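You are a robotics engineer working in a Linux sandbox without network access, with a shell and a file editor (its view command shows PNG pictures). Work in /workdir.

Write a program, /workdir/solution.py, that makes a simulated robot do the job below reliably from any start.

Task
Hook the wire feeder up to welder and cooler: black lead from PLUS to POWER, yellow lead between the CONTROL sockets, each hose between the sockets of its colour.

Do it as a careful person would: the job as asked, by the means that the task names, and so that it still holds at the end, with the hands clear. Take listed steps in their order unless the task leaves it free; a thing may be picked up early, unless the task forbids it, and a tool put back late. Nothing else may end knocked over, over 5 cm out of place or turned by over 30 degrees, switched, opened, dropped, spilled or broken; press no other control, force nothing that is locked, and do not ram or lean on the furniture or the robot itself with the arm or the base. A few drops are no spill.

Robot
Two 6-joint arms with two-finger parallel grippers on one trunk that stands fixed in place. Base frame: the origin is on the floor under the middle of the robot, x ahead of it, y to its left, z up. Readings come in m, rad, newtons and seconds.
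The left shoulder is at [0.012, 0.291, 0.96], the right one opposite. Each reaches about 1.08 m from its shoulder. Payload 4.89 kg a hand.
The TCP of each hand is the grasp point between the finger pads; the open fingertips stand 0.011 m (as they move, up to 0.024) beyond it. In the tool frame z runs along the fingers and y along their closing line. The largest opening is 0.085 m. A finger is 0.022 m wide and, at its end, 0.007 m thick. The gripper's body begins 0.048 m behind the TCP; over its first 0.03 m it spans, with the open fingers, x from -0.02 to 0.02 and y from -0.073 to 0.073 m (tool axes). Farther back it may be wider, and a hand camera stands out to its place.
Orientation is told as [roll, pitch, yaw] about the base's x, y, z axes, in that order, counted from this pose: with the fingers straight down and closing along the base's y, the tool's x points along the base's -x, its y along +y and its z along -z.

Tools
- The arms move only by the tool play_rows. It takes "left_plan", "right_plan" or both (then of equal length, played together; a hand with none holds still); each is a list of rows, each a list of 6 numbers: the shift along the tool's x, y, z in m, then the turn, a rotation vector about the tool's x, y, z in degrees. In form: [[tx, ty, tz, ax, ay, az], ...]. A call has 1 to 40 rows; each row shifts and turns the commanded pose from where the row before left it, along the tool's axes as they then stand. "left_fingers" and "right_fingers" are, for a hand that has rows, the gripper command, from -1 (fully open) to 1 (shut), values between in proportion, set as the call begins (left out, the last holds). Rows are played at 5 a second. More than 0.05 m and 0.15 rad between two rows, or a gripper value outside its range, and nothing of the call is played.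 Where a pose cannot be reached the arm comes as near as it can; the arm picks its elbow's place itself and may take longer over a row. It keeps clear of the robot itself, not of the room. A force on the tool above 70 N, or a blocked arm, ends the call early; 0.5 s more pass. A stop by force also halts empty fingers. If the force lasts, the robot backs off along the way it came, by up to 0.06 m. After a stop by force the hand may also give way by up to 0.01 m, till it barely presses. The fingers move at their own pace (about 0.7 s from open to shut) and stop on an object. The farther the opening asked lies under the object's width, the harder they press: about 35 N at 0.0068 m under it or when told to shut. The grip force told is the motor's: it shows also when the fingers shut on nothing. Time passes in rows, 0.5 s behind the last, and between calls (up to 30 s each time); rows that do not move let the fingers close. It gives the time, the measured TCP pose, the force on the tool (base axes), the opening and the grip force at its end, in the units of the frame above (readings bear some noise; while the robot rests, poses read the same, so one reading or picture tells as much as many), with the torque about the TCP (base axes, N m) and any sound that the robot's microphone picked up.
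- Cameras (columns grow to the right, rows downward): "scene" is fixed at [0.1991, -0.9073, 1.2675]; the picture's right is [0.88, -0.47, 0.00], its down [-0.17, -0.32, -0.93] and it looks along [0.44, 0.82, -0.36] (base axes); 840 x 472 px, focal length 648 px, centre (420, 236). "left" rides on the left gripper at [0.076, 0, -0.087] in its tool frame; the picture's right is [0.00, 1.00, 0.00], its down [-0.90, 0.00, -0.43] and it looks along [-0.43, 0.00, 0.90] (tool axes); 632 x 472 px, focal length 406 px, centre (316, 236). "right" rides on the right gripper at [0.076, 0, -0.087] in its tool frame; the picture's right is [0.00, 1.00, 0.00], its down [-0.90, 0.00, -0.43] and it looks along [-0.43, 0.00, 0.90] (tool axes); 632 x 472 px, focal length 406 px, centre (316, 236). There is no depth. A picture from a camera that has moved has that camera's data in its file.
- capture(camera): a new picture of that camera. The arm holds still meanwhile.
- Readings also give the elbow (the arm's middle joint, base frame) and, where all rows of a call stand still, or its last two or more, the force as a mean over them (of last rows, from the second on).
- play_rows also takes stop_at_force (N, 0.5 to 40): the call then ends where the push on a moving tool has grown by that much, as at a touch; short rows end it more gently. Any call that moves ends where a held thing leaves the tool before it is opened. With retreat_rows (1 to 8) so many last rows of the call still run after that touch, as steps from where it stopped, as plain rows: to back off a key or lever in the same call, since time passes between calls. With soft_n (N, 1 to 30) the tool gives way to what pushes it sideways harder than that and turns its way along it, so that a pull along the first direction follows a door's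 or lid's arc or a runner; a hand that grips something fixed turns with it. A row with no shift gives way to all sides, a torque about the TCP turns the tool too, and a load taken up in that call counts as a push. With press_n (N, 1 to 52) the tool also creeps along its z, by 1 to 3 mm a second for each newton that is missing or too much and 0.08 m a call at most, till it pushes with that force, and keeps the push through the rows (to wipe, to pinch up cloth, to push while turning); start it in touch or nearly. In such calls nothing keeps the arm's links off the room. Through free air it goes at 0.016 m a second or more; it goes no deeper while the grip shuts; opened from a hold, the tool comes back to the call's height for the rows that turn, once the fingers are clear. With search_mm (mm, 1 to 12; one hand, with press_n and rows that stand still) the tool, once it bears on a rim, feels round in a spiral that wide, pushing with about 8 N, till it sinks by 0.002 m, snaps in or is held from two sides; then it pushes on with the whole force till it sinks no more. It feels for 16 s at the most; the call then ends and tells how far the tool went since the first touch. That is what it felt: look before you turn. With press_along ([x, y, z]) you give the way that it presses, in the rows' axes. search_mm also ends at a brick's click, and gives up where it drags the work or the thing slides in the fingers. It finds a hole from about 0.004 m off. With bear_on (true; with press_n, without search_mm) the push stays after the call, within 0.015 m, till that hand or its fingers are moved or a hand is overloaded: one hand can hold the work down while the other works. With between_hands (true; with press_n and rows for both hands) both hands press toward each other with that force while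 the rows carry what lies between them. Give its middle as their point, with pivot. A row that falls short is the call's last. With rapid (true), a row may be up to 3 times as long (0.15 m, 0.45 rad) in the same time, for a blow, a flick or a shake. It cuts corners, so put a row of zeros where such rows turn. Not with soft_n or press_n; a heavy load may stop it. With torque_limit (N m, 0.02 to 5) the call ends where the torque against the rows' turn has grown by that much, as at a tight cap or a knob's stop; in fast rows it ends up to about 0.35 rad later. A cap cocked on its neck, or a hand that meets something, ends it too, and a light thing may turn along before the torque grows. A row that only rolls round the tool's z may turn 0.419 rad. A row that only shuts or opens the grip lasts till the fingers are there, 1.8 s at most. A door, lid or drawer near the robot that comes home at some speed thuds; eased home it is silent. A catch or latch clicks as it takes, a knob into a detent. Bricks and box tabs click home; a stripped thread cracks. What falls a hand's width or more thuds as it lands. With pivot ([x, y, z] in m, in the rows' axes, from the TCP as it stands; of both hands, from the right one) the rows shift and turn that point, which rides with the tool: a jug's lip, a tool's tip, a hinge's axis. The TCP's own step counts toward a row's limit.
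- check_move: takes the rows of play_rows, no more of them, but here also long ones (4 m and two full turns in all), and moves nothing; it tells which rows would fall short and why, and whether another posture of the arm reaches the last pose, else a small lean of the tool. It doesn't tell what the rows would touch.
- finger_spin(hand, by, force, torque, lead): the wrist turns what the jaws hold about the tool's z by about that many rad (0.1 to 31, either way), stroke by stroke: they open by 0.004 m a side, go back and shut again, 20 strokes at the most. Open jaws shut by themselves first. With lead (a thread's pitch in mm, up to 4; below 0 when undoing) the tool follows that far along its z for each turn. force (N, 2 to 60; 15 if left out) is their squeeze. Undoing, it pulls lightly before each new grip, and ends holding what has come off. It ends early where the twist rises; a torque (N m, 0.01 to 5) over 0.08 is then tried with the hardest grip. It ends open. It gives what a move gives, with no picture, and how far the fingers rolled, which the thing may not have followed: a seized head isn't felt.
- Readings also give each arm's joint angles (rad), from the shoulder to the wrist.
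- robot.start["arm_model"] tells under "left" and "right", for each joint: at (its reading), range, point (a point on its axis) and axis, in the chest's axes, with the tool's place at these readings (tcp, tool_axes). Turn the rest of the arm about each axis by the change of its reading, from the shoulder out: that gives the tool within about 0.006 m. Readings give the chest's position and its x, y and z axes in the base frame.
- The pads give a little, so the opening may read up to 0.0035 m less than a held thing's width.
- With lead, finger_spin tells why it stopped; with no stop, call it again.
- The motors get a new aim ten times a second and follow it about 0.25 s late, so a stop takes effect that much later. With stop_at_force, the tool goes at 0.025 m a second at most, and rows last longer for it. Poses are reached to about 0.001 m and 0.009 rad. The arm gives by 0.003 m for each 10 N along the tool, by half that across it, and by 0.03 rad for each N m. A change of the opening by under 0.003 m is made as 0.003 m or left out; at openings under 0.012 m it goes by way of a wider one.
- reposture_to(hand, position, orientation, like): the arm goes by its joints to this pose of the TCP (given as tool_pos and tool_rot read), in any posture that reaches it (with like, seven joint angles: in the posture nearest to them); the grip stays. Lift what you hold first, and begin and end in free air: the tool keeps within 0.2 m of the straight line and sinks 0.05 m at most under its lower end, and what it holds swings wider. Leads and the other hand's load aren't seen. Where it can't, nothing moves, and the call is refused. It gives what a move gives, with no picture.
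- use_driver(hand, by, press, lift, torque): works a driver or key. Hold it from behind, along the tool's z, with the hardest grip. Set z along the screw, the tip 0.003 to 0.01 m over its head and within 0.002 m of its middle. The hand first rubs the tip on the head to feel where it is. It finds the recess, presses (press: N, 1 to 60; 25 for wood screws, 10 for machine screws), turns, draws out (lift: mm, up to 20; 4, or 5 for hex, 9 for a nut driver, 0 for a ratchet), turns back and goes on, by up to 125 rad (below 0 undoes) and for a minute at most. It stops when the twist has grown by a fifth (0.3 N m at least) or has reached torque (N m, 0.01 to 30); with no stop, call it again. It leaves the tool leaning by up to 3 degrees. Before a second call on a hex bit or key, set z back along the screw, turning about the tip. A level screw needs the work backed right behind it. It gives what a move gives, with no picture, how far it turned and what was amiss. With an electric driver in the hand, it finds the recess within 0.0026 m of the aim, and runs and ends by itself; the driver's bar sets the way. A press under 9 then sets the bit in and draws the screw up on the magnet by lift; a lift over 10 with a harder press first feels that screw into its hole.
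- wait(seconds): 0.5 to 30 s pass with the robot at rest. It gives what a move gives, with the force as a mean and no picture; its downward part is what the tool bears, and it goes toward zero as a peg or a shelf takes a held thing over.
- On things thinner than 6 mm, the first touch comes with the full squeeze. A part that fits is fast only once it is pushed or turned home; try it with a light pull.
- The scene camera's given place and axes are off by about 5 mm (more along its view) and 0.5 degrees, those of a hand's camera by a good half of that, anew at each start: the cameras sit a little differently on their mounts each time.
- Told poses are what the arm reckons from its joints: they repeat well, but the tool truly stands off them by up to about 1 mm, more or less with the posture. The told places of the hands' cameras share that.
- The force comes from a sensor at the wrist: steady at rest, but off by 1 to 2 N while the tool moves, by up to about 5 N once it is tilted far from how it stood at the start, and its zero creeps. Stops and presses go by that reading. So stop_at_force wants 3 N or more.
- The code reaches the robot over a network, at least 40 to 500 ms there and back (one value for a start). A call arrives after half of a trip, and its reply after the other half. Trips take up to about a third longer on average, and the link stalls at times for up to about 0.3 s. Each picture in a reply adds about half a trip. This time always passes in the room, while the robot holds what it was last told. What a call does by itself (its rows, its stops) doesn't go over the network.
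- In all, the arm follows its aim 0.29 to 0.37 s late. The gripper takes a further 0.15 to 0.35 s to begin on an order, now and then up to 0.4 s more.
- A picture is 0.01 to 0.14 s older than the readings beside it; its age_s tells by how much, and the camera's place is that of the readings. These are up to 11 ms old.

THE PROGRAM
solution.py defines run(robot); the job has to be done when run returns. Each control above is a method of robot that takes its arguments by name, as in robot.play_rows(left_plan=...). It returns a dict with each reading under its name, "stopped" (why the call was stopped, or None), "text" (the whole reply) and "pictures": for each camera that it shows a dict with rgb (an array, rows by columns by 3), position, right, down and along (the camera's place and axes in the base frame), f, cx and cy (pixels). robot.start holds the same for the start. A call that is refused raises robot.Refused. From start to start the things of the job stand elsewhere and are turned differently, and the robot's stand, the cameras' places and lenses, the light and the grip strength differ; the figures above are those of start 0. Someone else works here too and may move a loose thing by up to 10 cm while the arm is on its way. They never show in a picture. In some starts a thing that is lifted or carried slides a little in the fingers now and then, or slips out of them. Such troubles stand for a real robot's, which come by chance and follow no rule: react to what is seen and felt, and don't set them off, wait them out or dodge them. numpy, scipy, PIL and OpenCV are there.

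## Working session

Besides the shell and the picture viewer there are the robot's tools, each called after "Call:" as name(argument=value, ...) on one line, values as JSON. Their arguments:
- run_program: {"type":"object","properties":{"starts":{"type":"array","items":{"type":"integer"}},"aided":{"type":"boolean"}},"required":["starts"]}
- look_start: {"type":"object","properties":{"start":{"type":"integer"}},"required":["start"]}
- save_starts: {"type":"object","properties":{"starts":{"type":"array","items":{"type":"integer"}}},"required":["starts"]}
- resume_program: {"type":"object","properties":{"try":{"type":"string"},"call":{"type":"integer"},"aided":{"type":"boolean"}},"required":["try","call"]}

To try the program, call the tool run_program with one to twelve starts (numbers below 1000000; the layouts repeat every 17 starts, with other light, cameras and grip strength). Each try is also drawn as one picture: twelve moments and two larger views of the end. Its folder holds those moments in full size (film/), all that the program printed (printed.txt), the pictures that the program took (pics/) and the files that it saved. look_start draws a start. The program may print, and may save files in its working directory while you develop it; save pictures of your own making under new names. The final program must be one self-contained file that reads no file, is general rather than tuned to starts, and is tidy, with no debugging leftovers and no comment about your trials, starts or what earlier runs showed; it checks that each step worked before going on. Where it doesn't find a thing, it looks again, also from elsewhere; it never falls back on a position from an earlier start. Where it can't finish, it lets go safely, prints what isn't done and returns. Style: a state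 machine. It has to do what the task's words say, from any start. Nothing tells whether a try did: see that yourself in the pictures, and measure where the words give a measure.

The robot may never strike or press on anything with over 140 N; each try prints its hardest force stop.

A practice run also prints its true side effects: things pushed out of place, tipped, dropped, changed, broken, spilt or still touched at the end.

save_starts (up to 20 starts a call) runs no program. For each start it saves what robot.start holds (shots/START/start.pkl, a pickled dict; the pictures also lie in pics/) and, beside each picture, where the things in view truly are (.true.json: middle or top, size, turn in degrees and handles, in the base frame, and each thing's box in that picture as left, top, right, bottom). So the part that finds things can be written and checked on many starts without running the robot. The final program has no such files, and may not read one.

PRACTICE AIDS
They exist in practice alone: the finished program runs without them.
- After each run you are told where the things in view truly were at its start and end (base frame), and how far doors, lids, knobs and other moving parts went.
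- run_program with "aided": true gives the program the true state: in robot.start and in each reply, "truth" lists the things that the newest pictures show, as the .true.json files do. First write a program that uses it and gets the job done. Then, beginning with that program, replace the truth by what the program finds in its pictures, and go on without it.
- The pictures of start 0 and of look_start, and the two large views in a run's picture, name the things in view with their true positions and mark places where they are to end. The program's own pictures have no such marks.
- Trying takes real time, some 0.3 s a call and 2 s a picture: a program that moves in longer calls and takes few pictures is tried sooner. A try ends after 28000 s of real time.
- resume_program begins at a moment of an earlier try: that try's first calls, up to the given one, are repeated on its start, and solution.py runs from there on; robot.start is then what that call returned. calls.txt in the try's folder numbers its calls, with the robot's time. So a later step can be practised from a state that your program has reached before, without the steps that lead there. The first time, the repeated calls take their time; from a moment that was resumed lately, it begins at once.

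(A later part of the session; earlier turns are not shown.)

View /workdir/view/sheet0.png

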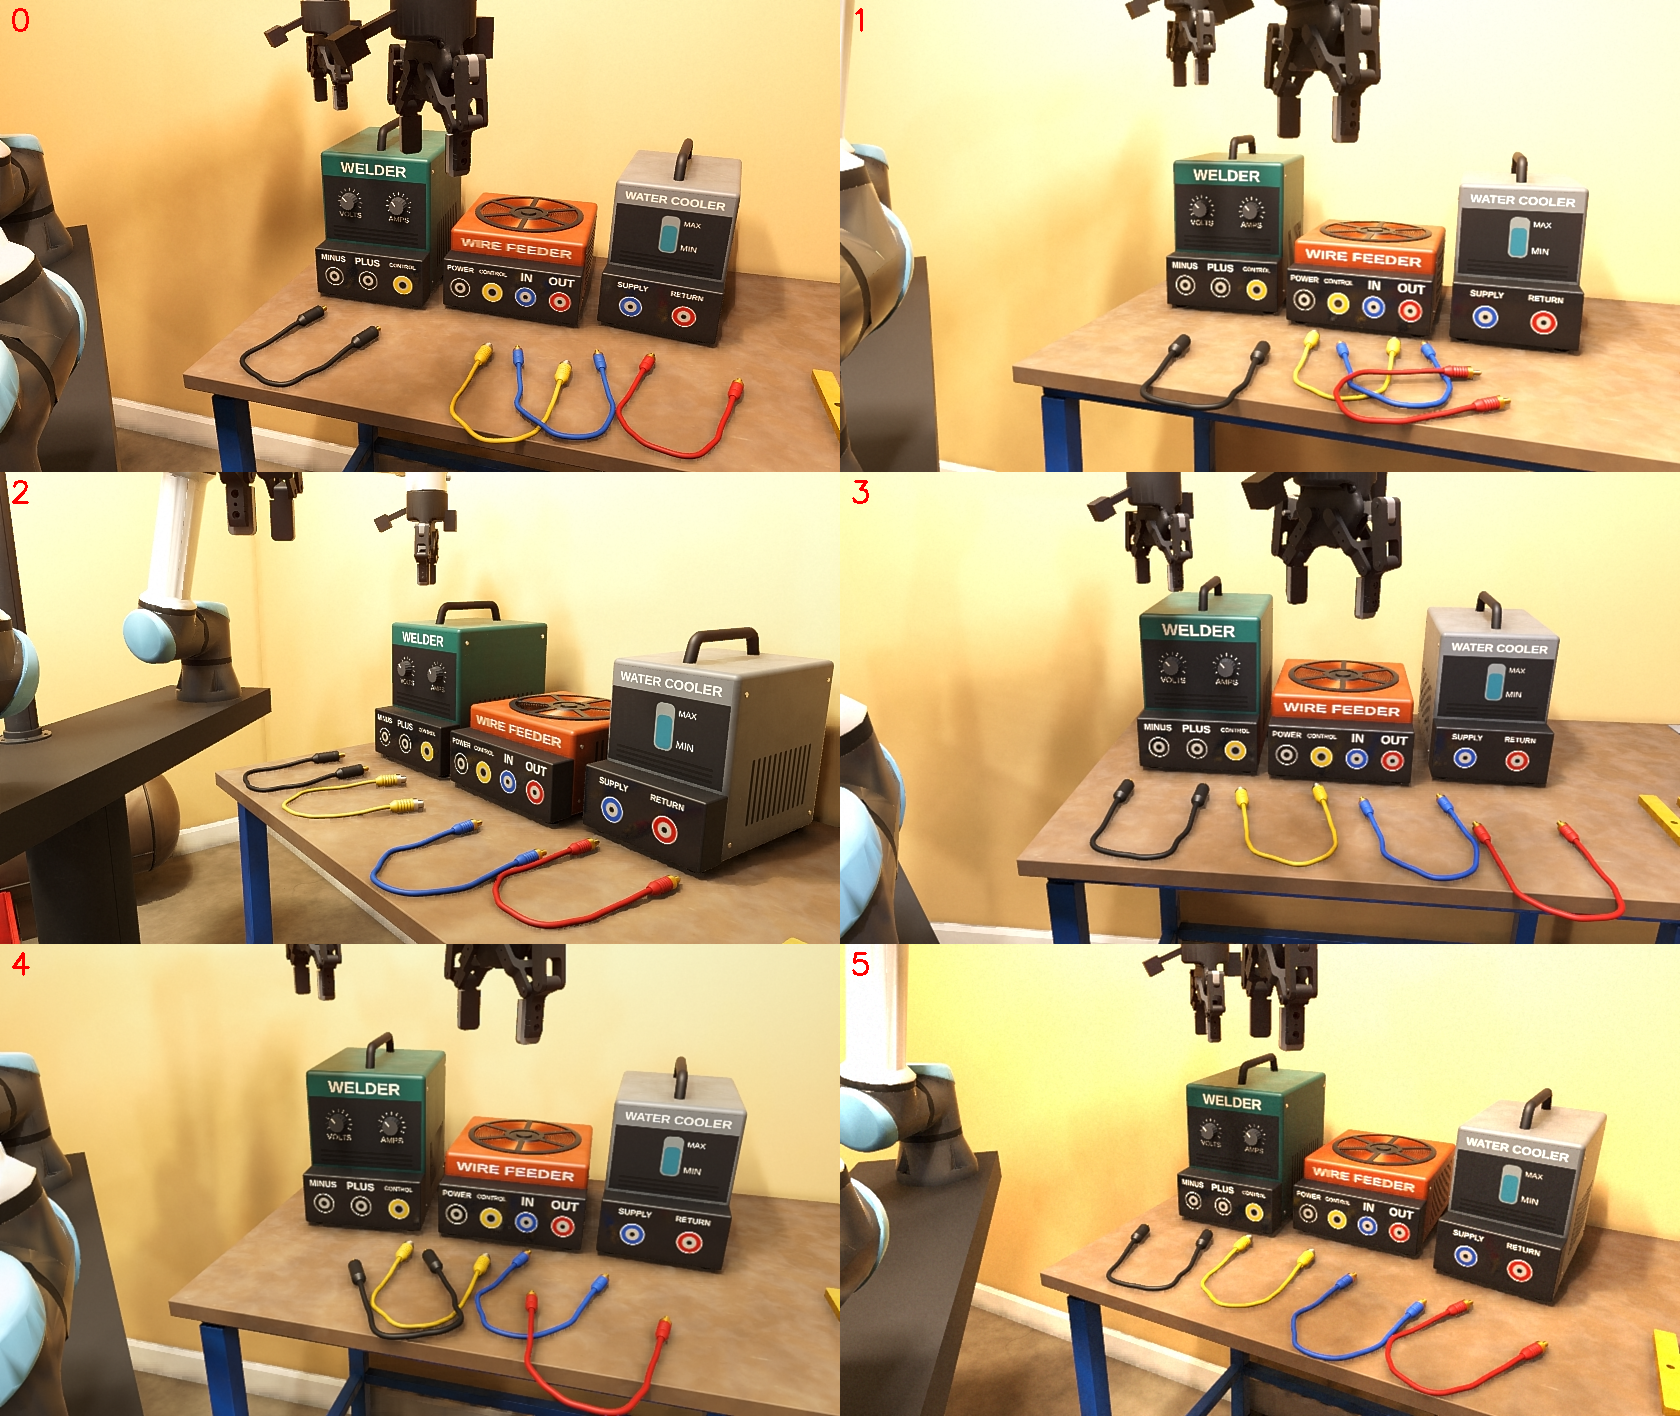

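View /workdir/view/sheet1.png

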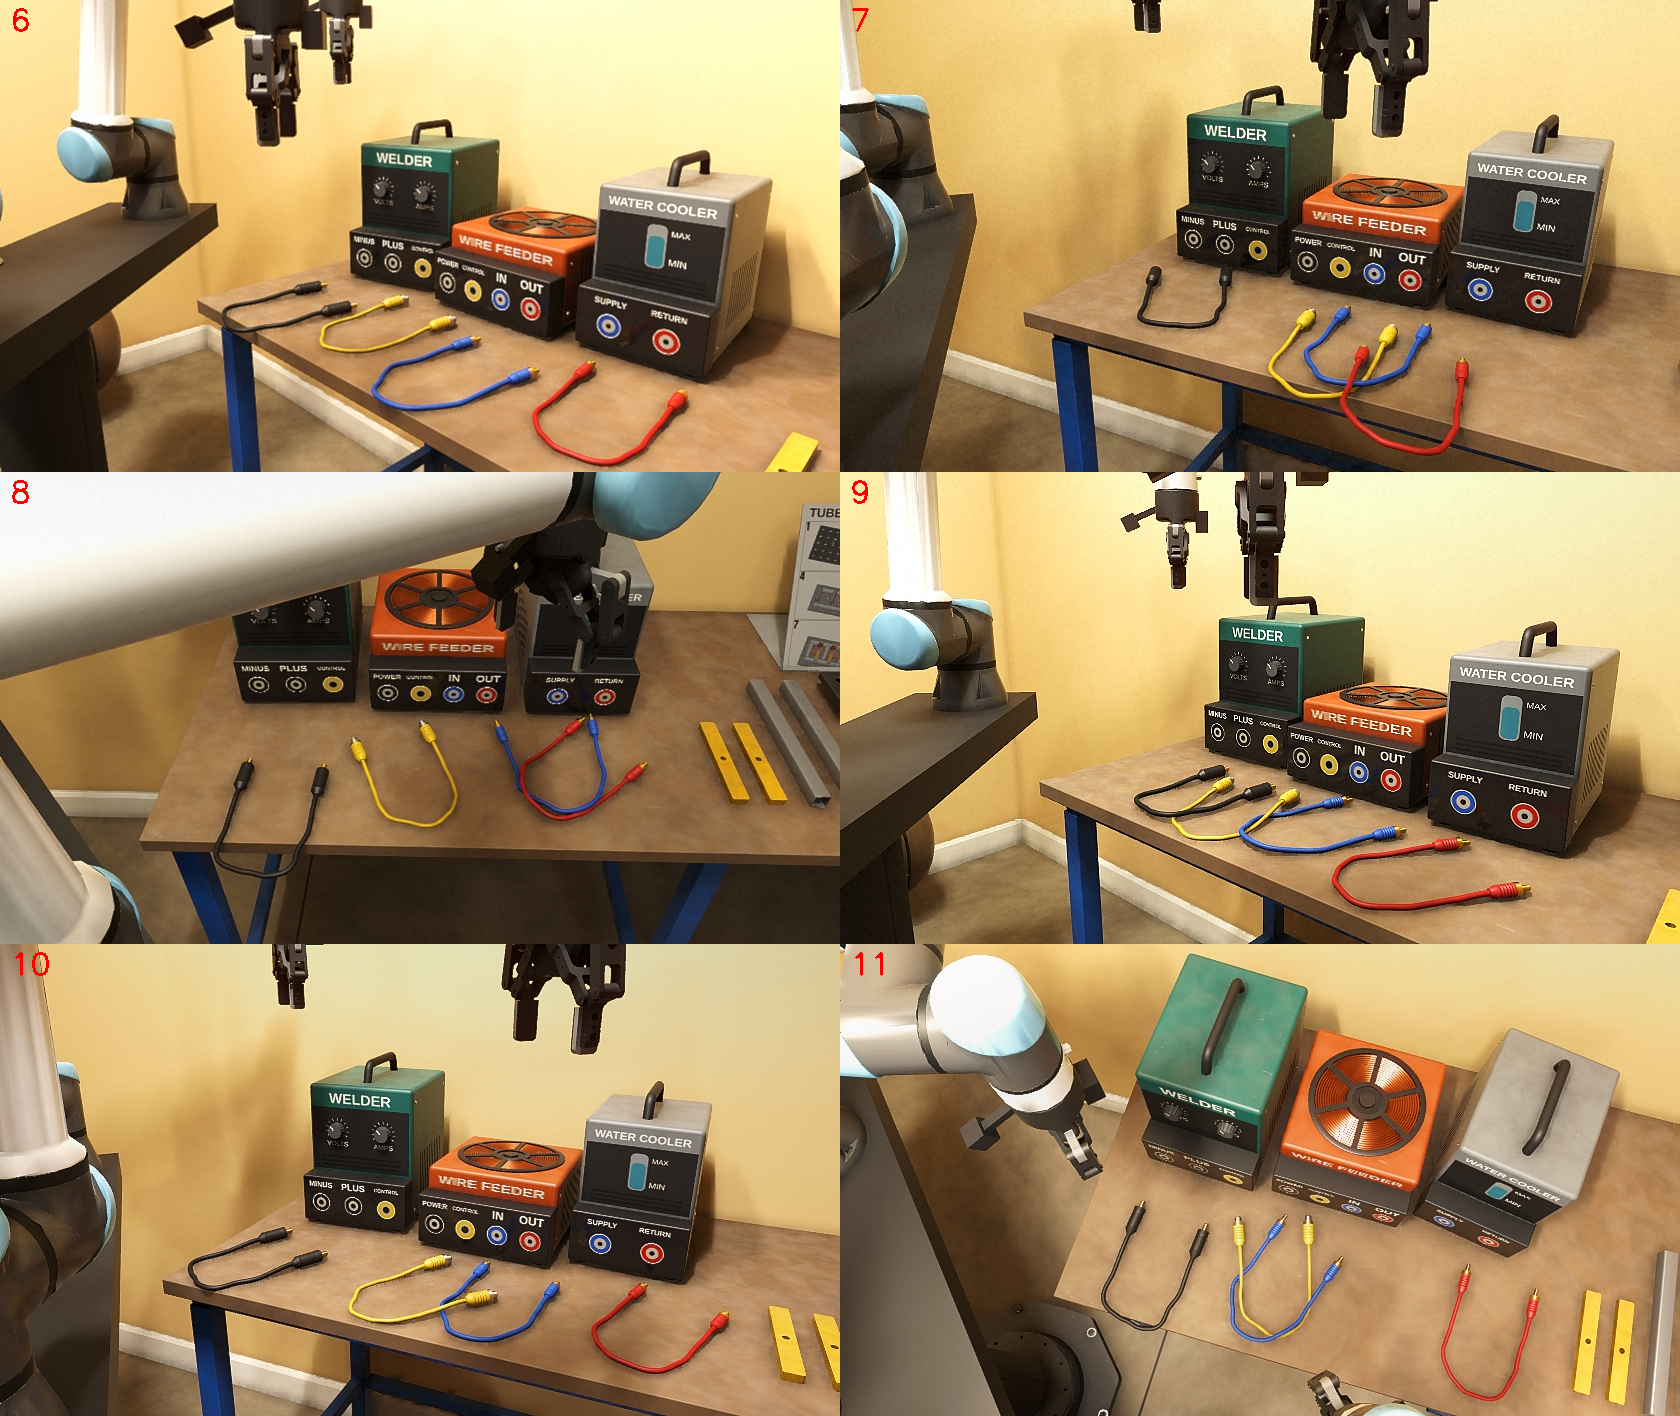

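View /workdir/view/sheet2.png

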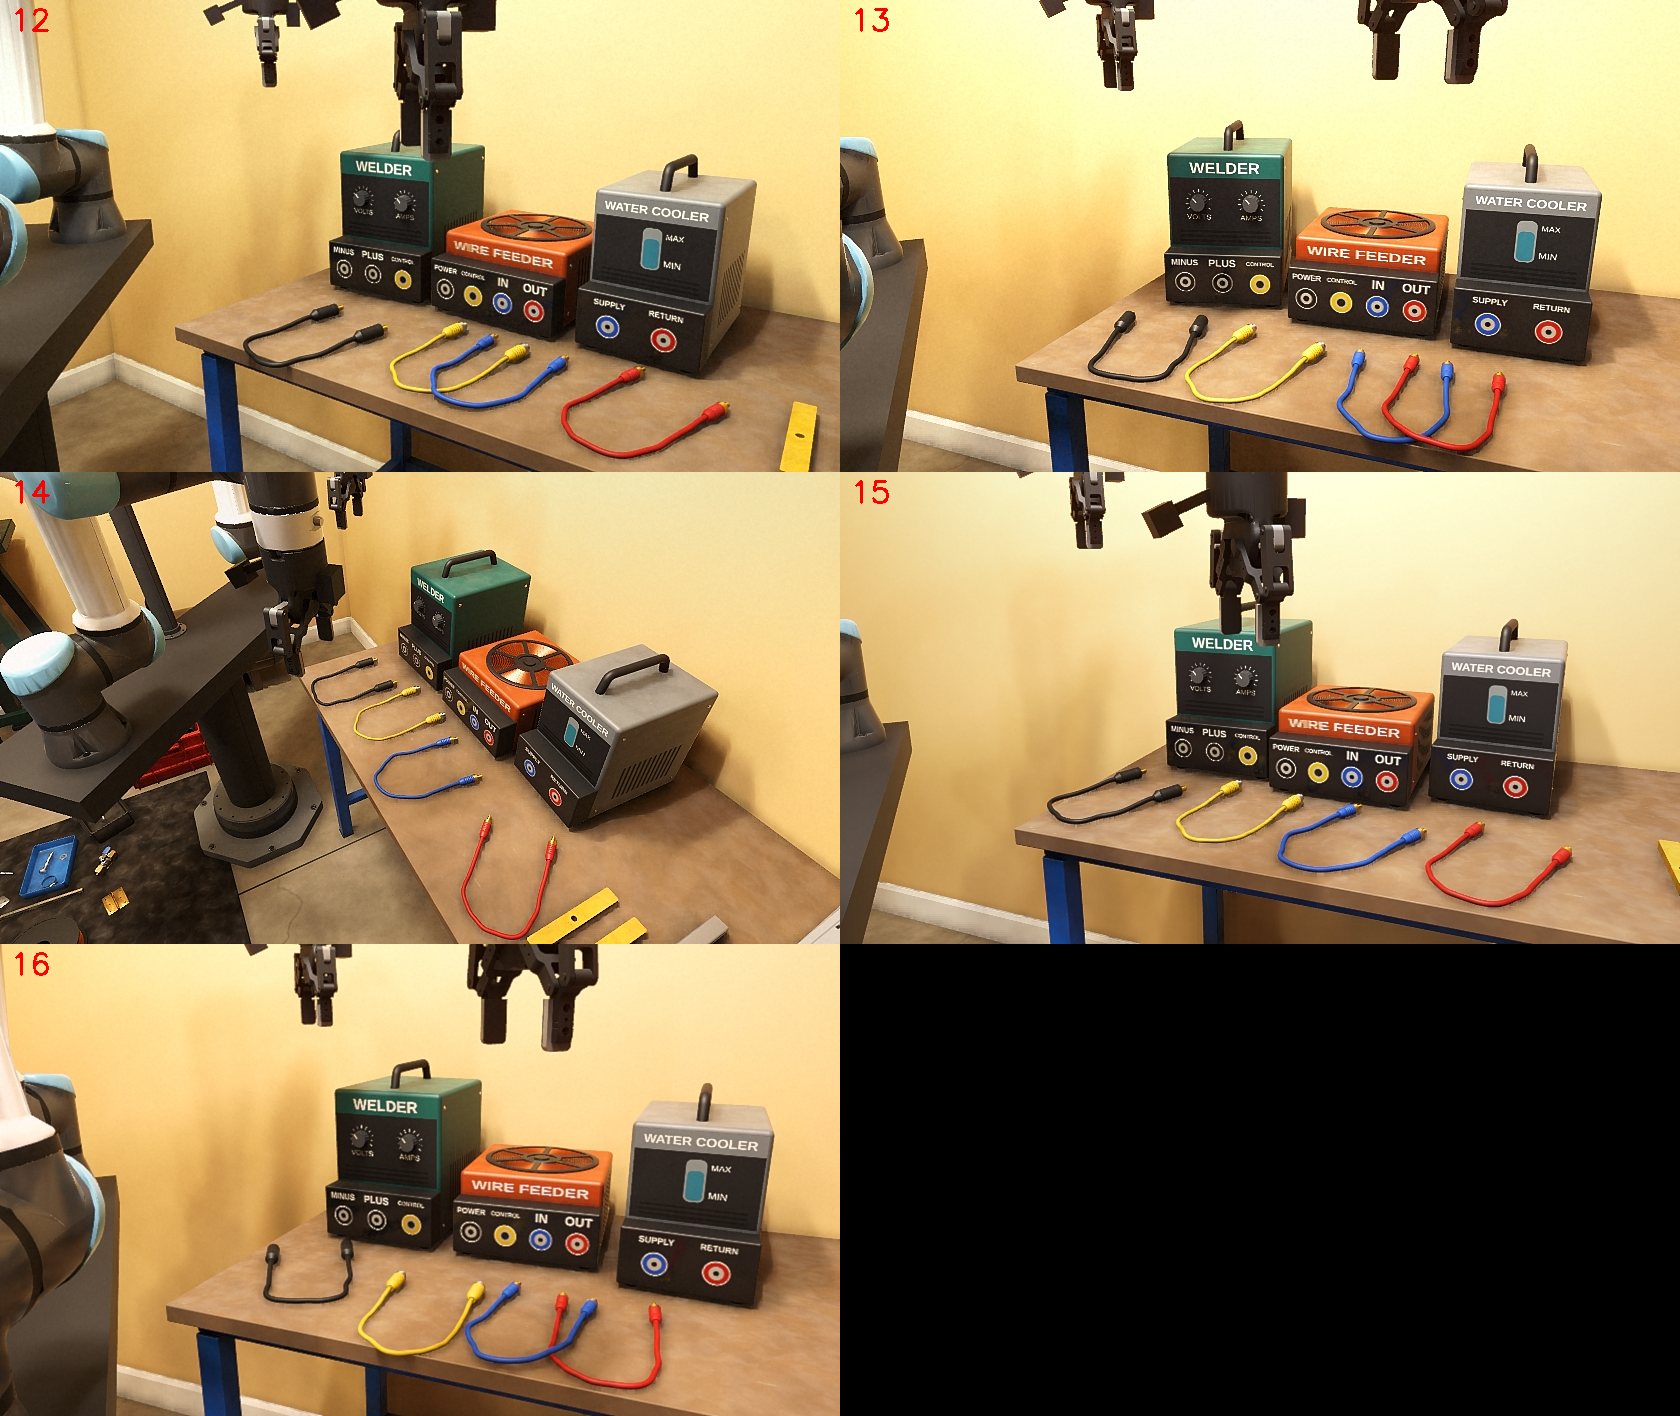

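```bash
cd /workdir; cat > dev/z.py <<'E'
import sys,cv2,numpy as np
# usage: z.py out scale file x0 y0 x1 y1 [file x0 y0 x1 y1 ...]
out=sys.argv[1]; sc=float(sys.argv[2]); a=sys.argv[3:]; ims=[]
for i in range(0,len(a),5):
    im=cv2.imread(a[i]); x0,y0,x1,y1=map(int,a[i+1:i+5])
    ims.append(cv2.resize(im[y0:y1,x0:x1],None,fx=sc,fy=sc,interpolation=cv2.INTER_CUBIC))
W=max(i.shape[1] for i in ims)
cv2.imwrite(out,np.vstack([np.pad(i,((0,4),(0,W-i.shape[1]),(0,0))) for i in ims]))
E
python3 - <<'E'
import pickle,cv2
for s in range(17):
    d=pickle.load(open(f'shots/{s}/start.pkl','rb'))
    for c,p in d['pictures'].items(): cv2.imwrite(f'shots/{s}/raw_{c}.png',p['rgb'][:,:,::-1])
E
python3 dev/z.py view/a.png 3 shots/2/raw_scene.png 230 200 760 460 shots/9/raw_scene.png 280 220 760 450; python3 - <<'E'
import cv2,numpy as np
ims=[np.hstack([cv2.imread(f'/workdir/shots/{s}/raw_{c}.png') for c in ('left','right')]) for s in (4,9,15)]
cv2.imwrite('/workdir/view/b.png',np.vstack(ims))
E
```

```text
(no output)
```

View /workdir/view/a.png

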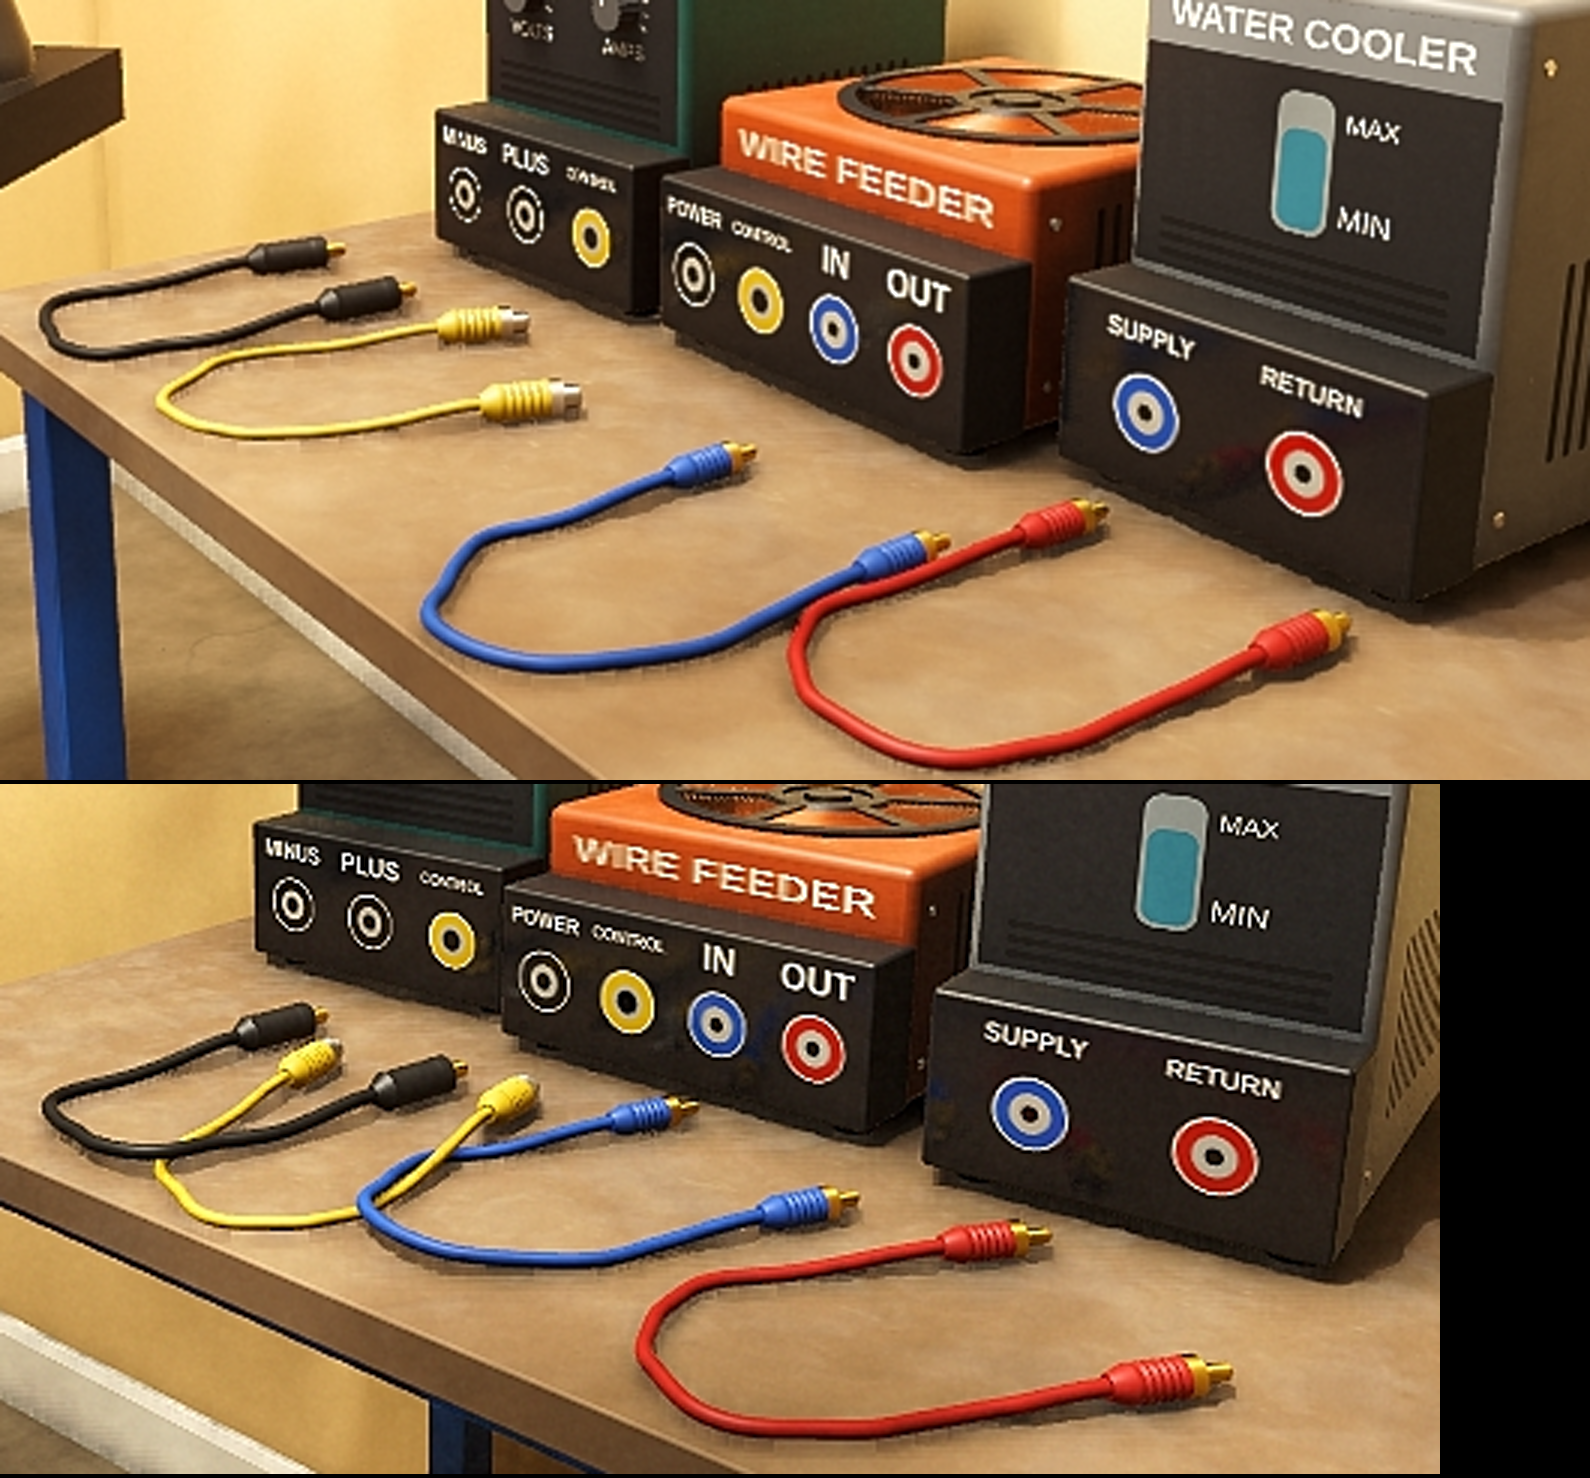

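View /workdir/view/b.png

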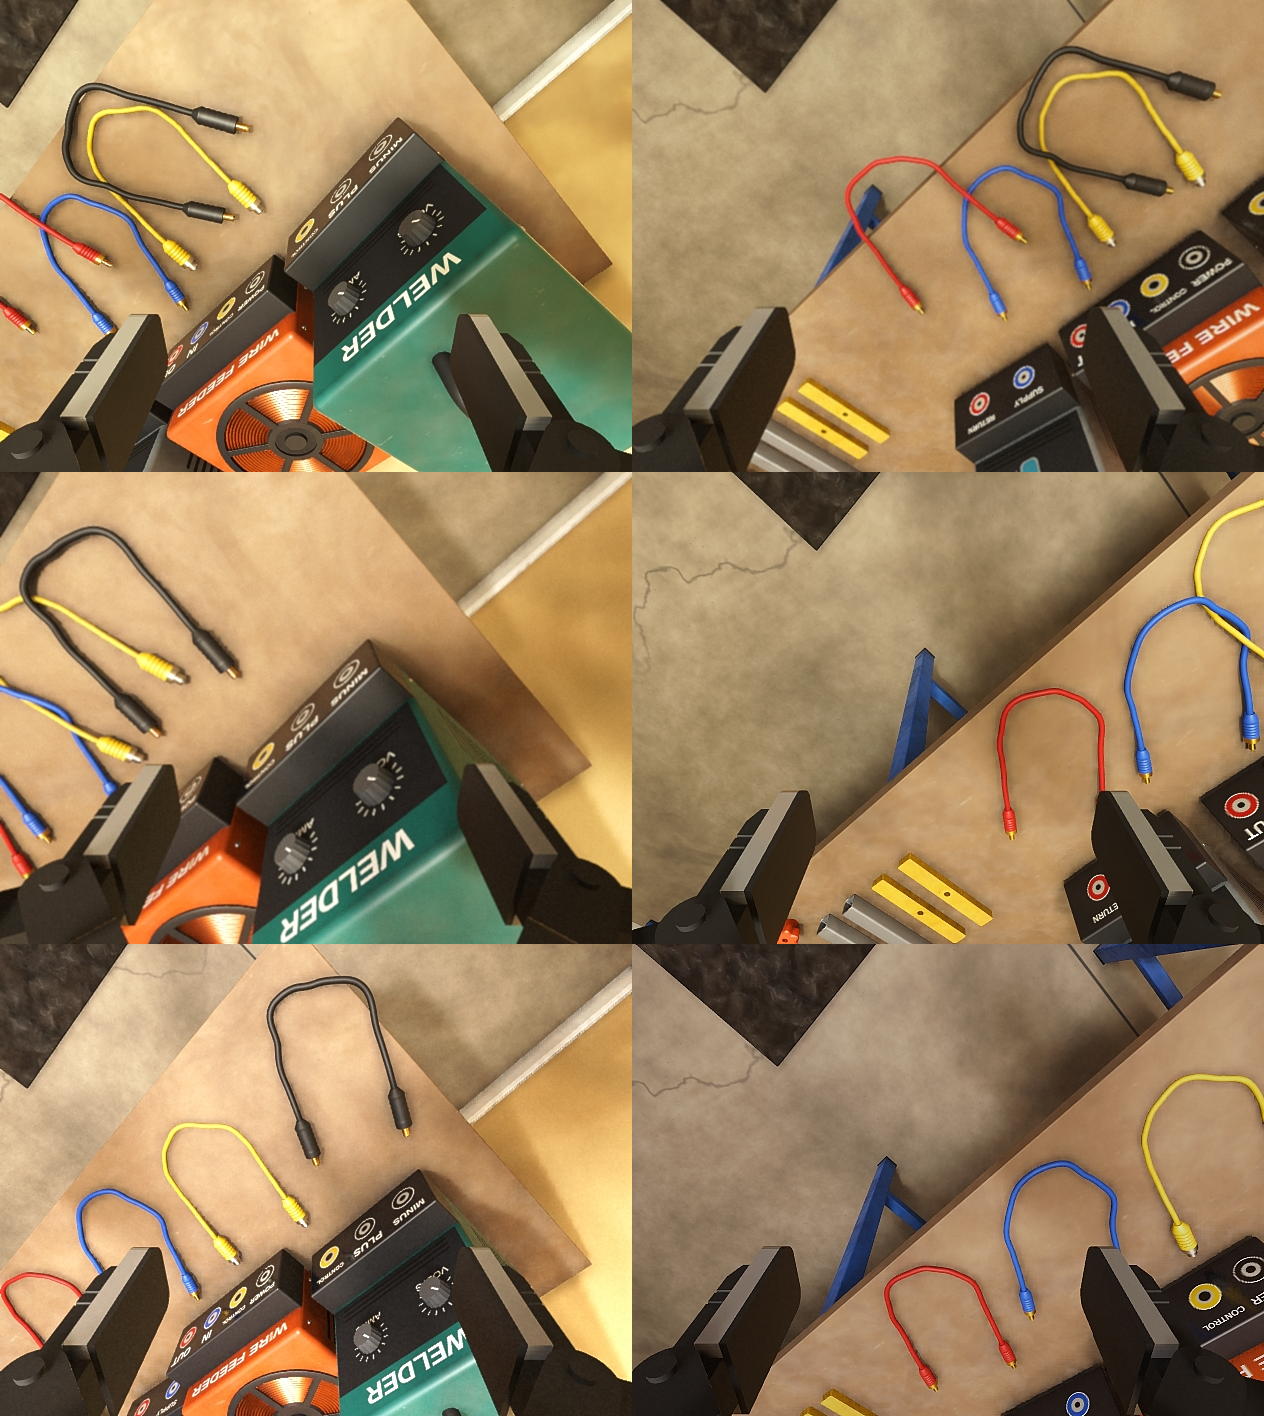

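```bash
cd /workdir; cat > dev/base.py <<'E'
import numpy as np, pickle, cv2
from scipy.spatial.transform import Rotation as Rot
R0=np.diag([-1.,1,-1])
def rot_of(rpy): return Rot.from_euler('xyz',rpy).as_matrix()@R0
def rpy_of(R): return Rot.from_matrix(R@R0.T).as_euler('xyz')
def facing(heading,lean):
    """tool: camera behind, fingers lean forward (deg) along heading (deg)"""
    return Rot.from_euler('ZY',[heading,-lean],degrees=True).as_matrix()@R0
class Arm:
    def __init__(s,robot,hand):
        s.r=robot; s.h=hand; s.take(robot.start); s.sync(); s.log=[]
    def take(s,rep):
        s.rep=rep; s.p=np.array(rep[s.h+'_tool_pos']); s.R=rot_of(rep[s.h+'_tool_rot']); s.F=np.array(rep[s.h+'_force']); s.o=rep[s.h+'_opening']
    def sync(s): s.cp=s.p.copy(); s.cR=s.R.copy()
    def rows(s,p,R,step=0.045,ang=0.13,p0=None,R0_=None):
        p0=s.cp if p0 is None else p0; Ra=s.cR if R0_ is None else R0_
        rv=Rot.from_matrix(Ra.T@R).as_rotvec()
        n=max(1,int(np.ceil(max(np.linalg.norm(p-p0)/step,np.linalg.norm(rv)/ang))))
        out=[]
        for i in range(n):
            Ri=Ra@Rot.from_rotvec(rv*i/n).as_matrix()
            out.append([float(v) for v in np.r_[Ri.T@(p-p0)/n,np.degrees(rv/n)]])
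        return out
    def go(s,p,R=None,step=0.045,ang=0.13,fingers=None,still=0,**kw):
        p=np.array(p,float); R=s.cR if R is None else R
        rows=s.rows(p,R,step,ang)+[[0]*6]*still
        if fingers is not None: kw[s.h+'_fingers']=fingers
        for i in range(0,len(rows),40):
            rep=s.r.play_rows(**{s.h+'_plan':rows[i:i+40]},**kw); s.take(rep)
            if rep['stopped']: break
        s.cp=p; s.cR=R
        print('go',s.h,np.round(p,4),'err mm',np.round((s.p-p)*1e3,1),'deg',np.round(np.degrees(Rot.from_matrix(s.R@R.T).as_rotvec()),2),'F',s.F,'open',s.o,'t',rep['clock'],'stop',rep['stopped'],list(rep['pictures']))
        if rep['stopped']: s.sync()
        return rep
E
cat dev/base.py > solution.py; cat >> solution.py <<'E'
def run(robot):
    print([k for k in robot.start]); print(robot.start['truth'])
    print([a for a in dir(robot) if not a.startswith('_')])
    A=Arm(robot,'right'); L=Arm(robot,'left')
    out=[]
    def snap(tag):
        rep=robot.capture(camera='right'); out.append((tag,rep)); return rep
    rep=L.go([0.35,0.42,1.15])
    print(rep['text']); print(rep.keys())
    fw=np.array([np.cos(np.pi/4),np.sin(np.pi/4),0]); rt=np.array([fw[1],-fw[0],0])
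    W=np.array([0.682,0.138,0.79])-0.135*fw; Fd=np.array([0.87,-0.026,0.79])-0.135*fw
    rep=A.go(Fd-0.2*fw+[0,0,0.25],facing(45,0)); out.append(('m',rep))
    print(snap('over')['text'])
    for nm,c in (('W',W+0.03*rt),('F1',Fd-0.05*rt),('F2',Fd+0.05*rt),('C',Fd+0.24*rt)):
        A.go(c-0.1*fw+[0,0,0.08],facing(45,30)); snap(nm+'far')
        A.go(c-0.035*fw+[0,0,0.02],facing(45,30)); snap(nm+'near')
        A.go(c-0.1*fw+[0,0,0.08],facing(45,30))
    for nm,c,yaw in (('red',[0.87,-0.337,0.748],-61),('blue',[0.811,-0.299,0.748],-34),('yellow',[0.668,-0.206,0.749],-51),('black',[0.532,-0.076,0.75],-64)):
        c=np.array(c)
        A.go(c+[0,0,0.12],facing(yaw+90,0)); snap(nm+'high')
        A.go(c+[0,0,0.035],facing(yaw+90,0)); snap(nm+'low')
        A.go(c+[0,0,0.12],facing(yaw+90,0))
    pickle.dump(out,open('log.pkl','wb'))
E
```

```text
(no output)
```

Call:
run_program(starts=[0], aided=true)

```text
start 0: the program ran to its end; ended at 48 s after 43 calls; force stops 0; side effects: none; picture: runs/002_start0/film.png
truly, at the start (base frame, m): black lead middle [0.404, -0.072, 0.746]; black plug middle [0.479, 0.032, 0.75], turned -64.0 degrees; black plug middle [0.532, -0.076, 0.75], turned -64.0 degrees; yellow lead middle [0.618, -0.322, 0.744]; yellow plug middle [0.668, -0.206, 0.749], turned -51.0 degrees; yellow plug middle [0.742, -0.301, 0.749], turned -50.0 degrees; blue hose middle [0.698, -0.359, 0.747]; blue plug middle [0.712, -0.232, 0.748], turned -34.0 degrees; blue plug middle [0.811, -0.299, 0.748], turned -34.0 degrees; red hose middle [0.799, -0.444, 0.745]; red plug middle [0.87, -0.337, 0.748], turned -61.0 degrees; red plug middle [0.926, -0.443, 0.748], turned -62.0 degrees; welder middle [0.682, 0.138, 0.891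], turned -45.0 degrees; wire feeder middle [0.87, -0.026, 0.808], turned -47.0 degrees
truly, at the end (base frame, m): black lead middle [0.404, -0.072, 0.746]; black plug middle [0.479, 0.032, 0.75], turned -64.0 degrees; black plug middle [0.532, -0.076, 0.75], turned -64.0 degrees; yellow lead middle [0.618, -0.322, 0.744]; yellow plug middle [0.668, -0.206, 0.749], turned -51.0 degrees; yellow plug middle [0.742, -0.301, 0.749], turned -50.0 degrees; blue hose middle [0.698, -0.359, 0.747]; blue plug middle [0.712, -0.232, 0.748], turned -34.0 degrees; blue plug middle [0.811, -0.299, 0.748], turned -34.0 degrees; red hose middle [0.799, -0.444, 0.745]; red plug middle [0.87, -0.337, 0.748], turned -61.0 degrees; red plug middle [0.926, -0.443, 0.748], turned -62.0 degrees; welder middle [0.682, 0.138, 0.891], turned -45.0 degrees; wire feeder middle [0.87, -0.026, 0.808], turned -47.0 degrees
4.1 stop None []
go right [ 0.6685 -0.1568  0.87  ] err mm [ 0.   0.3 -0.6] deg [ 0.06 -0.06 -0.02] F [ 0.1 -0.6  1. ] open 0.0853 t 15.7 stop None []
go right [ 0.7392 -0.2275  0.87  ] err mm [-0.4  0.7  0.2] deg [0.09 0.05 0.09] F [-0.3 -0.4  0.9] open 0.0853 t 17.2 stop None []
go right [ 0.7851 -0.1816  0.81  ] err mm [-1.   1.2 -0.1] deg [0.01 0.13 0.03] F [-0.1 -0.7  1.6] open 0.0853 t 18.8 stop None []
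go right [ 0.7392 -0.2275  0.87  ] err mm [-0.2  0.4 -0.1] deg [-0.01 -0.13 -0.08] F [-0.1 -0.3  1.6] open 0.0853 t 20.4 stop None []
go right [ 0.8735 -0.3619  0.87  ] err mm [-0.   0.1  0. ] deg [0.09 0.05 0.09] F [-0.2 -0.2  1.5] open 0.0853 t 22.2 stop None []
go right [ 0.9195 -0.3159  0.81  ] err mm [-0.3  0.4  0.2] deg [ 0.02 -0.02  0.03] F [-0.2 -0.5  1.4] open 0.0853 t 24.8 stop None []
go right [ 0.8735 -0.3619  0.87  ] err mm [0.3 0.7 0.3] deg [ 0.02 -0.02  0.03] F [ 0.  -0.1  1.1] open 0.0853 t 27.4 stop None []
go right [ 0.87  -0.337  0.868] err mm [-0.1  0.4  0.3] deg [-0.28  0.04 -0.07] F [ 0.3 -1.1  0. ] open 0.0853 t 29.4 stop None []
go right [ 0.87  -0.337  0.783] err mm [-0.4  1.   0.1] deg [-0.18  0.09 -0.07] F [-0.3 -0.5  0. ] open 0.0853 t 31.0 stop None []
go right [ 0.87  -0.337  0.868] err mm [-0.4  0.6 -0.1] deg [-0.26 -0.01 -0.07] F [-0.2 -0.3 -0.1] open 0.0853 t 32.6 stop None []
go right [ 0.811 -0.299  0.868] err mm [-0.3  0.8 -0.3] deg [ 0.16 -0.18 -0.02] F [ 0.3 -0.1  0.2] open 0.0853 t 34.3 stop None []
go right [ 0.811 -0.299  0.783] err mm [0.1 0.9 0.6] deg [ 0.16 -0.18 -0.02] F [ 0.  -0.5  0.2] open 0.0853 t 35.9 stop None []
go right [ 0.811 -0.299  0.868] err mm [-0.3  0.7  0.1] deg [ 0.16 -0.18 -0.02] F [-0.3 -0.1 -0.3] open 0.0853 t 37.5 stop None []
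go right [ 0.668 -0.206  0.869] err mm [-0.6  0.7 -0.2] deg [-0.09 -0.07  0.19] F [-0.2 -0.7  0. ] open 0.0853 t 39.2 stop None []
go right [ 0.668 -0.206  0.784] err mm [0.6 0.6 0.5] deg [0.02 0.16 0.3 ] F [-0.3  0.2  0.3] open 0.0853 t 40.8 stop None []
go right [ 0.668 -0.206  0.869] err mm [ 0.   0.6 -0.1] deg [0.02 0.16 0.3 ] F [-0.2  0.1  0. ] open 0.0853 t 42.4 stop None []
go right [ 0.532 -0.076  0.87 ] err mm [0.1 0.4 0.5] deg [-0.26 -0.25 -0.1 ] F [ 0.3 -0.6 -0.3] open 0.0853 t 44.3 stop None []
go right [ 0.532 -0.076  0.785] err mm [-0.3  0.5  0.5] deg [-0.21 -0.1   0.01] F [ 0.2 -0.4 -0.1] open 0.0853 t 46.0 stop None []
go right [ 0.532 -0.076  0.87 ] err mm [ 0.   0.3 -0.2] deg [-0.16 -0.2   0.01] F [-0.5 -0.3  0. ] open 0.0853 t 47.6 stop None []
```

```bash
cd /workdir; ls runs/002_start0 runs/002_start0/pics runs/002_start0/film; head -c 6000 runs/002_start0/printed.txt | cut -c1-600; head -8 runs/002_start0/calls.txt | cut -c1-300
```

```text
runs/002_start0:
calls.txt
film
film.png
log.pkl
pics
printed.txt
solution.py

runs/002_start0/film:
00_0s.png
01_5s.png
02_11s.png
03_11s.png
04_17s.png
05_22s.png
06_27s.png
07_33s.png
08_39s.png
09_39s.png
10_44s.png
11_48s.png

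runs/002_start0/pics:
000_left.json
000_left.png
000_right.json
000_right.png
000_scene.json
000_scene.png
003_right.json
003_right.png
006_right.json
006_right.png
008_right.json
008_right.png
012_right.json
012_right.png
014_right.json
014_right.png
018_right.json
018_right.png
020_right.json
020_right.png
024_right.json
024_right.png
026_right.json
026_right.png
030_right.json
030_right.png
032_right.json
032_right.png
036_right.json
036_right.png
038_right.json
038_right.png
042_right.json
042_right.png
044_right.json
044_right.png
048_right.json
048_right.png
050_right.json
050_right.png
['stopped', 'text', 'clock', 'left_tool_pos', 'left_tool_rot', 'left_force', 'left_ft_torque', 'left_opening', 'left_finger_force', 'left_joint angles', 'left_elbow', 'right_tool_pos', 'right_tool_rot', 'right_force', 'right_ft_torque', 'right_opening', 'right_finger_force', 'right_joint angles', 'right_elbow', 'chest position', 'chest axes', 'truth', 'pictures', 'arm_model']
[{'name': 'black lead', 'centre': [0.404, -0.072, 0.746], 'corners': [[0.343, -0.045, 0.744], [0.377, -0.135, 0.744], [0.505, -0.09, 0.75], [0.452, 0.018, 0.75]], 'top_z': 0.751}, {'name': 'black plug', 'centre': [0.479, 0.032, 0.75], 'size': [0.021, 0.021, 0.064], 'yaw': -64.0, 'tilt': 90, 'foot_top_z': [0.74, 0.761]}, {'name': 'black plug', 'centre': [0.532, -0.076, 0.75], 'size': [0.021, 0.021, 0.064], 'yaw': -64.0, 'tilt': 90, 'foot_top_z': [0.74, 0.761]}, {'name': 'yellow lead', 'centre': [0.618, -0.322, 0.744], 'corners': [[0.557, -0.308, 0.743], [0.603, -0.385, 0.743], [0.723, -0.316, 0
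['Refused', 'start']
go left [0.35 0.42 1.15] err mm [-0.6 -0.6 -0.7] deg [-0.17 -0.11 -0.  ] F [-1.4  0.3  0.3] open 0.0853 t 2.6 stop None []
clock: 2.6
left_tool_pos: [0.3494, 0.4194, 1.1493]
left_tool_rot: [-0.003, -0.002, -0.002]
left_force: [-1.4, 0.3, 0.3]
left_ft_torque: [-0.05, -0.19, -0.02]
left_opening: 0.0853
left_finger_force: 0.1
left_joint angles: [-0.483, -0.569, 0.0, 1.953, 1.384, 1.567, -0.485]
left_elbow: [-0.14, 0.3069, 1.3179]
right_tool_pos: [0.4788, -0.3896, 1.1221]
right_tool_rot: [0.0, -0.002, -0.002]
right_force: [-0.1, 0.1, 0.1]
right_ft_torque: [-0.02, -0.01, 0.0]
right_opening: 0.0853
right_finger_force: 0.2
right_joint angles: [-0.253, -0.223, 0.0, 1.822, 1.6, 1.571, -0.251]
right_elbow: [-0.03, -0.3899, 1.374]
left joints allow a turn about the tool's z of: [2.443, -3.491]
chest position: [-0.0002, 0.0, 0.96]
chest axes: [[1.0, 0.0001, 0.0], [-0.0001, 1.0, 0.0], [0.0, 0.0, 1.0]]
dict_keys(['stopped', 'text', 'clock', 'left_tool_pos', 'left_tool_rot', 'left_force', 'left_ft_torque', 'left_opening', 'left_finger_force', 'left_joint angles', 'left_elbow', 'right_tool_pos', 'right_tool_rot', 'right_force', 'right_ft_torque', 'right_opening', 'right_finger_force', 'right_joint angles', 'right_elbow', "left joints allow a turn about the tool's z of", 'chest position', 'chest axes', 'truth', 'pictures'])
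go right [ 0.6331 -0.2629  1.04  ] err mm [0.2 1.  0.5] deg [0.04 0.12 0.09] F [-0.4 -0.4  0. ] open 0.0853 t 4.9 stop None []
taken
go right [ 0.537  -0.0494  0.87  ] err mm [-0.5  0.2  0.1] deg [-0.16 -0.19 -0.17] F [-0.2 -0.6  1.2] open 0.0853 t 7.5 stop None []
go right [ 0.583  -0.0034  0.81  ] err mm [-0.3  0.2 -0.1] deg [-0.09 -0.05 -0.02] F [-0.5 -0.4  1.9] open 0.0853 t 9.1 stop None []
go right [ 0.537  -0.0494  0.87  ] err mm [-0.   0.4 -0.5] deg [-0.   -0.28 -0.14] F [-0.2 -0.2  1.1] open 0.0853 t 10.8 stop None []
go right [ 0.6685 -0.1568  0.87  ] err mm [-0.1  0.2 -0.2] deg [0.05 0.09 0.09] F [-0.3 -0.4  0.8] open 0.0853 t 12.5 stop None []
go right [ 0.7144 -0.1109  0.81  ] err mm [-0.3  0.6 -0.1] deg [0.01 0.13 0.03] F [ 0.2 -0.1  1.9] open 0.0853 t 14.1 stop None []
go right [ 0.6685 -0.1568  0.87  ] err mm [ 0.   0.3 -0.6] deg [ 0.06 -0.06 -0.02] F [ 0.1 -0.6  1. ] open 0.0853 t 15.7 stop None []
go right [ 0.7392 -0.2275  0.87  ] err mm [-0.4  0.7  0.2] deg [0.09 0.05 0.09] F [-0.3 -0.4  0.9] open 0.0853 t 17.2 stop None []
go right [ 0.7851 -0.1816  0.81  ] err mm [-1.   1.2 -0.1] deg [0.01 0.13 0.03] F [-0.1 -0.7  1.6] open 0.0853 t 18.8 stop None []
go right [ 0.7392 -0.2275  0.87  ] err mm [-0.2  0.4 -0.1] deg [-0.01 -0.13 -0.08] F [-0.1 -0.3  1.6] open 0.0853 t 20.4 stop None []
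go right [ 0.8735 -0.3619  0.87  ] err mm [-0.   0.1  0. ] deg [0.09 0.05 0.09] F [-0.2 -0.2  1.5] open 0.0853 t 22.2 stop None []
go right [ 0.9195 -0.3159  0.81  ] err mm [-0.3  0.4  0.2] deg [ 0.02 -0.02  0.03] F [-0.2 -0.5  1.4] open 0.0853 t 24.8 stop None []
go right [ 0.8735 -0.3619  0.87  ] err mm [0.3 0.7 0.3] deg [ 0.02 -0.02  0.03] F [ 0.  -0.1  1.1] open 0.0853 t 27.4 stop None []
go right [ 0.87  -0.337  0.868] err mm [-0.1  0.4  0.3] deg [-0.28  0.04 -0.07] F [ 0.3 -1.1  0. ] open 0.0853 t 29.4 stop None []
go right [ 0.87  -0.337  0.783] err mm [-0.4  1.   0.1] deg [-0.18  0.09 -0.07] F [-0.3 -0.5  0. ] open 0.0853 t 31.0 stop None []
go right [ 0.87  -0.337  0.868] err mm [-0.4  0.6 -0.1] deg [-0.26 -0.01 -0.07] F [-0.2 -0.3 -0.1] open 0.0853 t 32.6 stop None []
go right [ 0.
1 2.6 s play_rows
2 4.9 s play_rows
3 5.1 s capture
4 7.5 s play_rows
5 7.7 s capture
6 9.1 s play_rows
7 9.3 s capture
8 10.8 s play_rows
```

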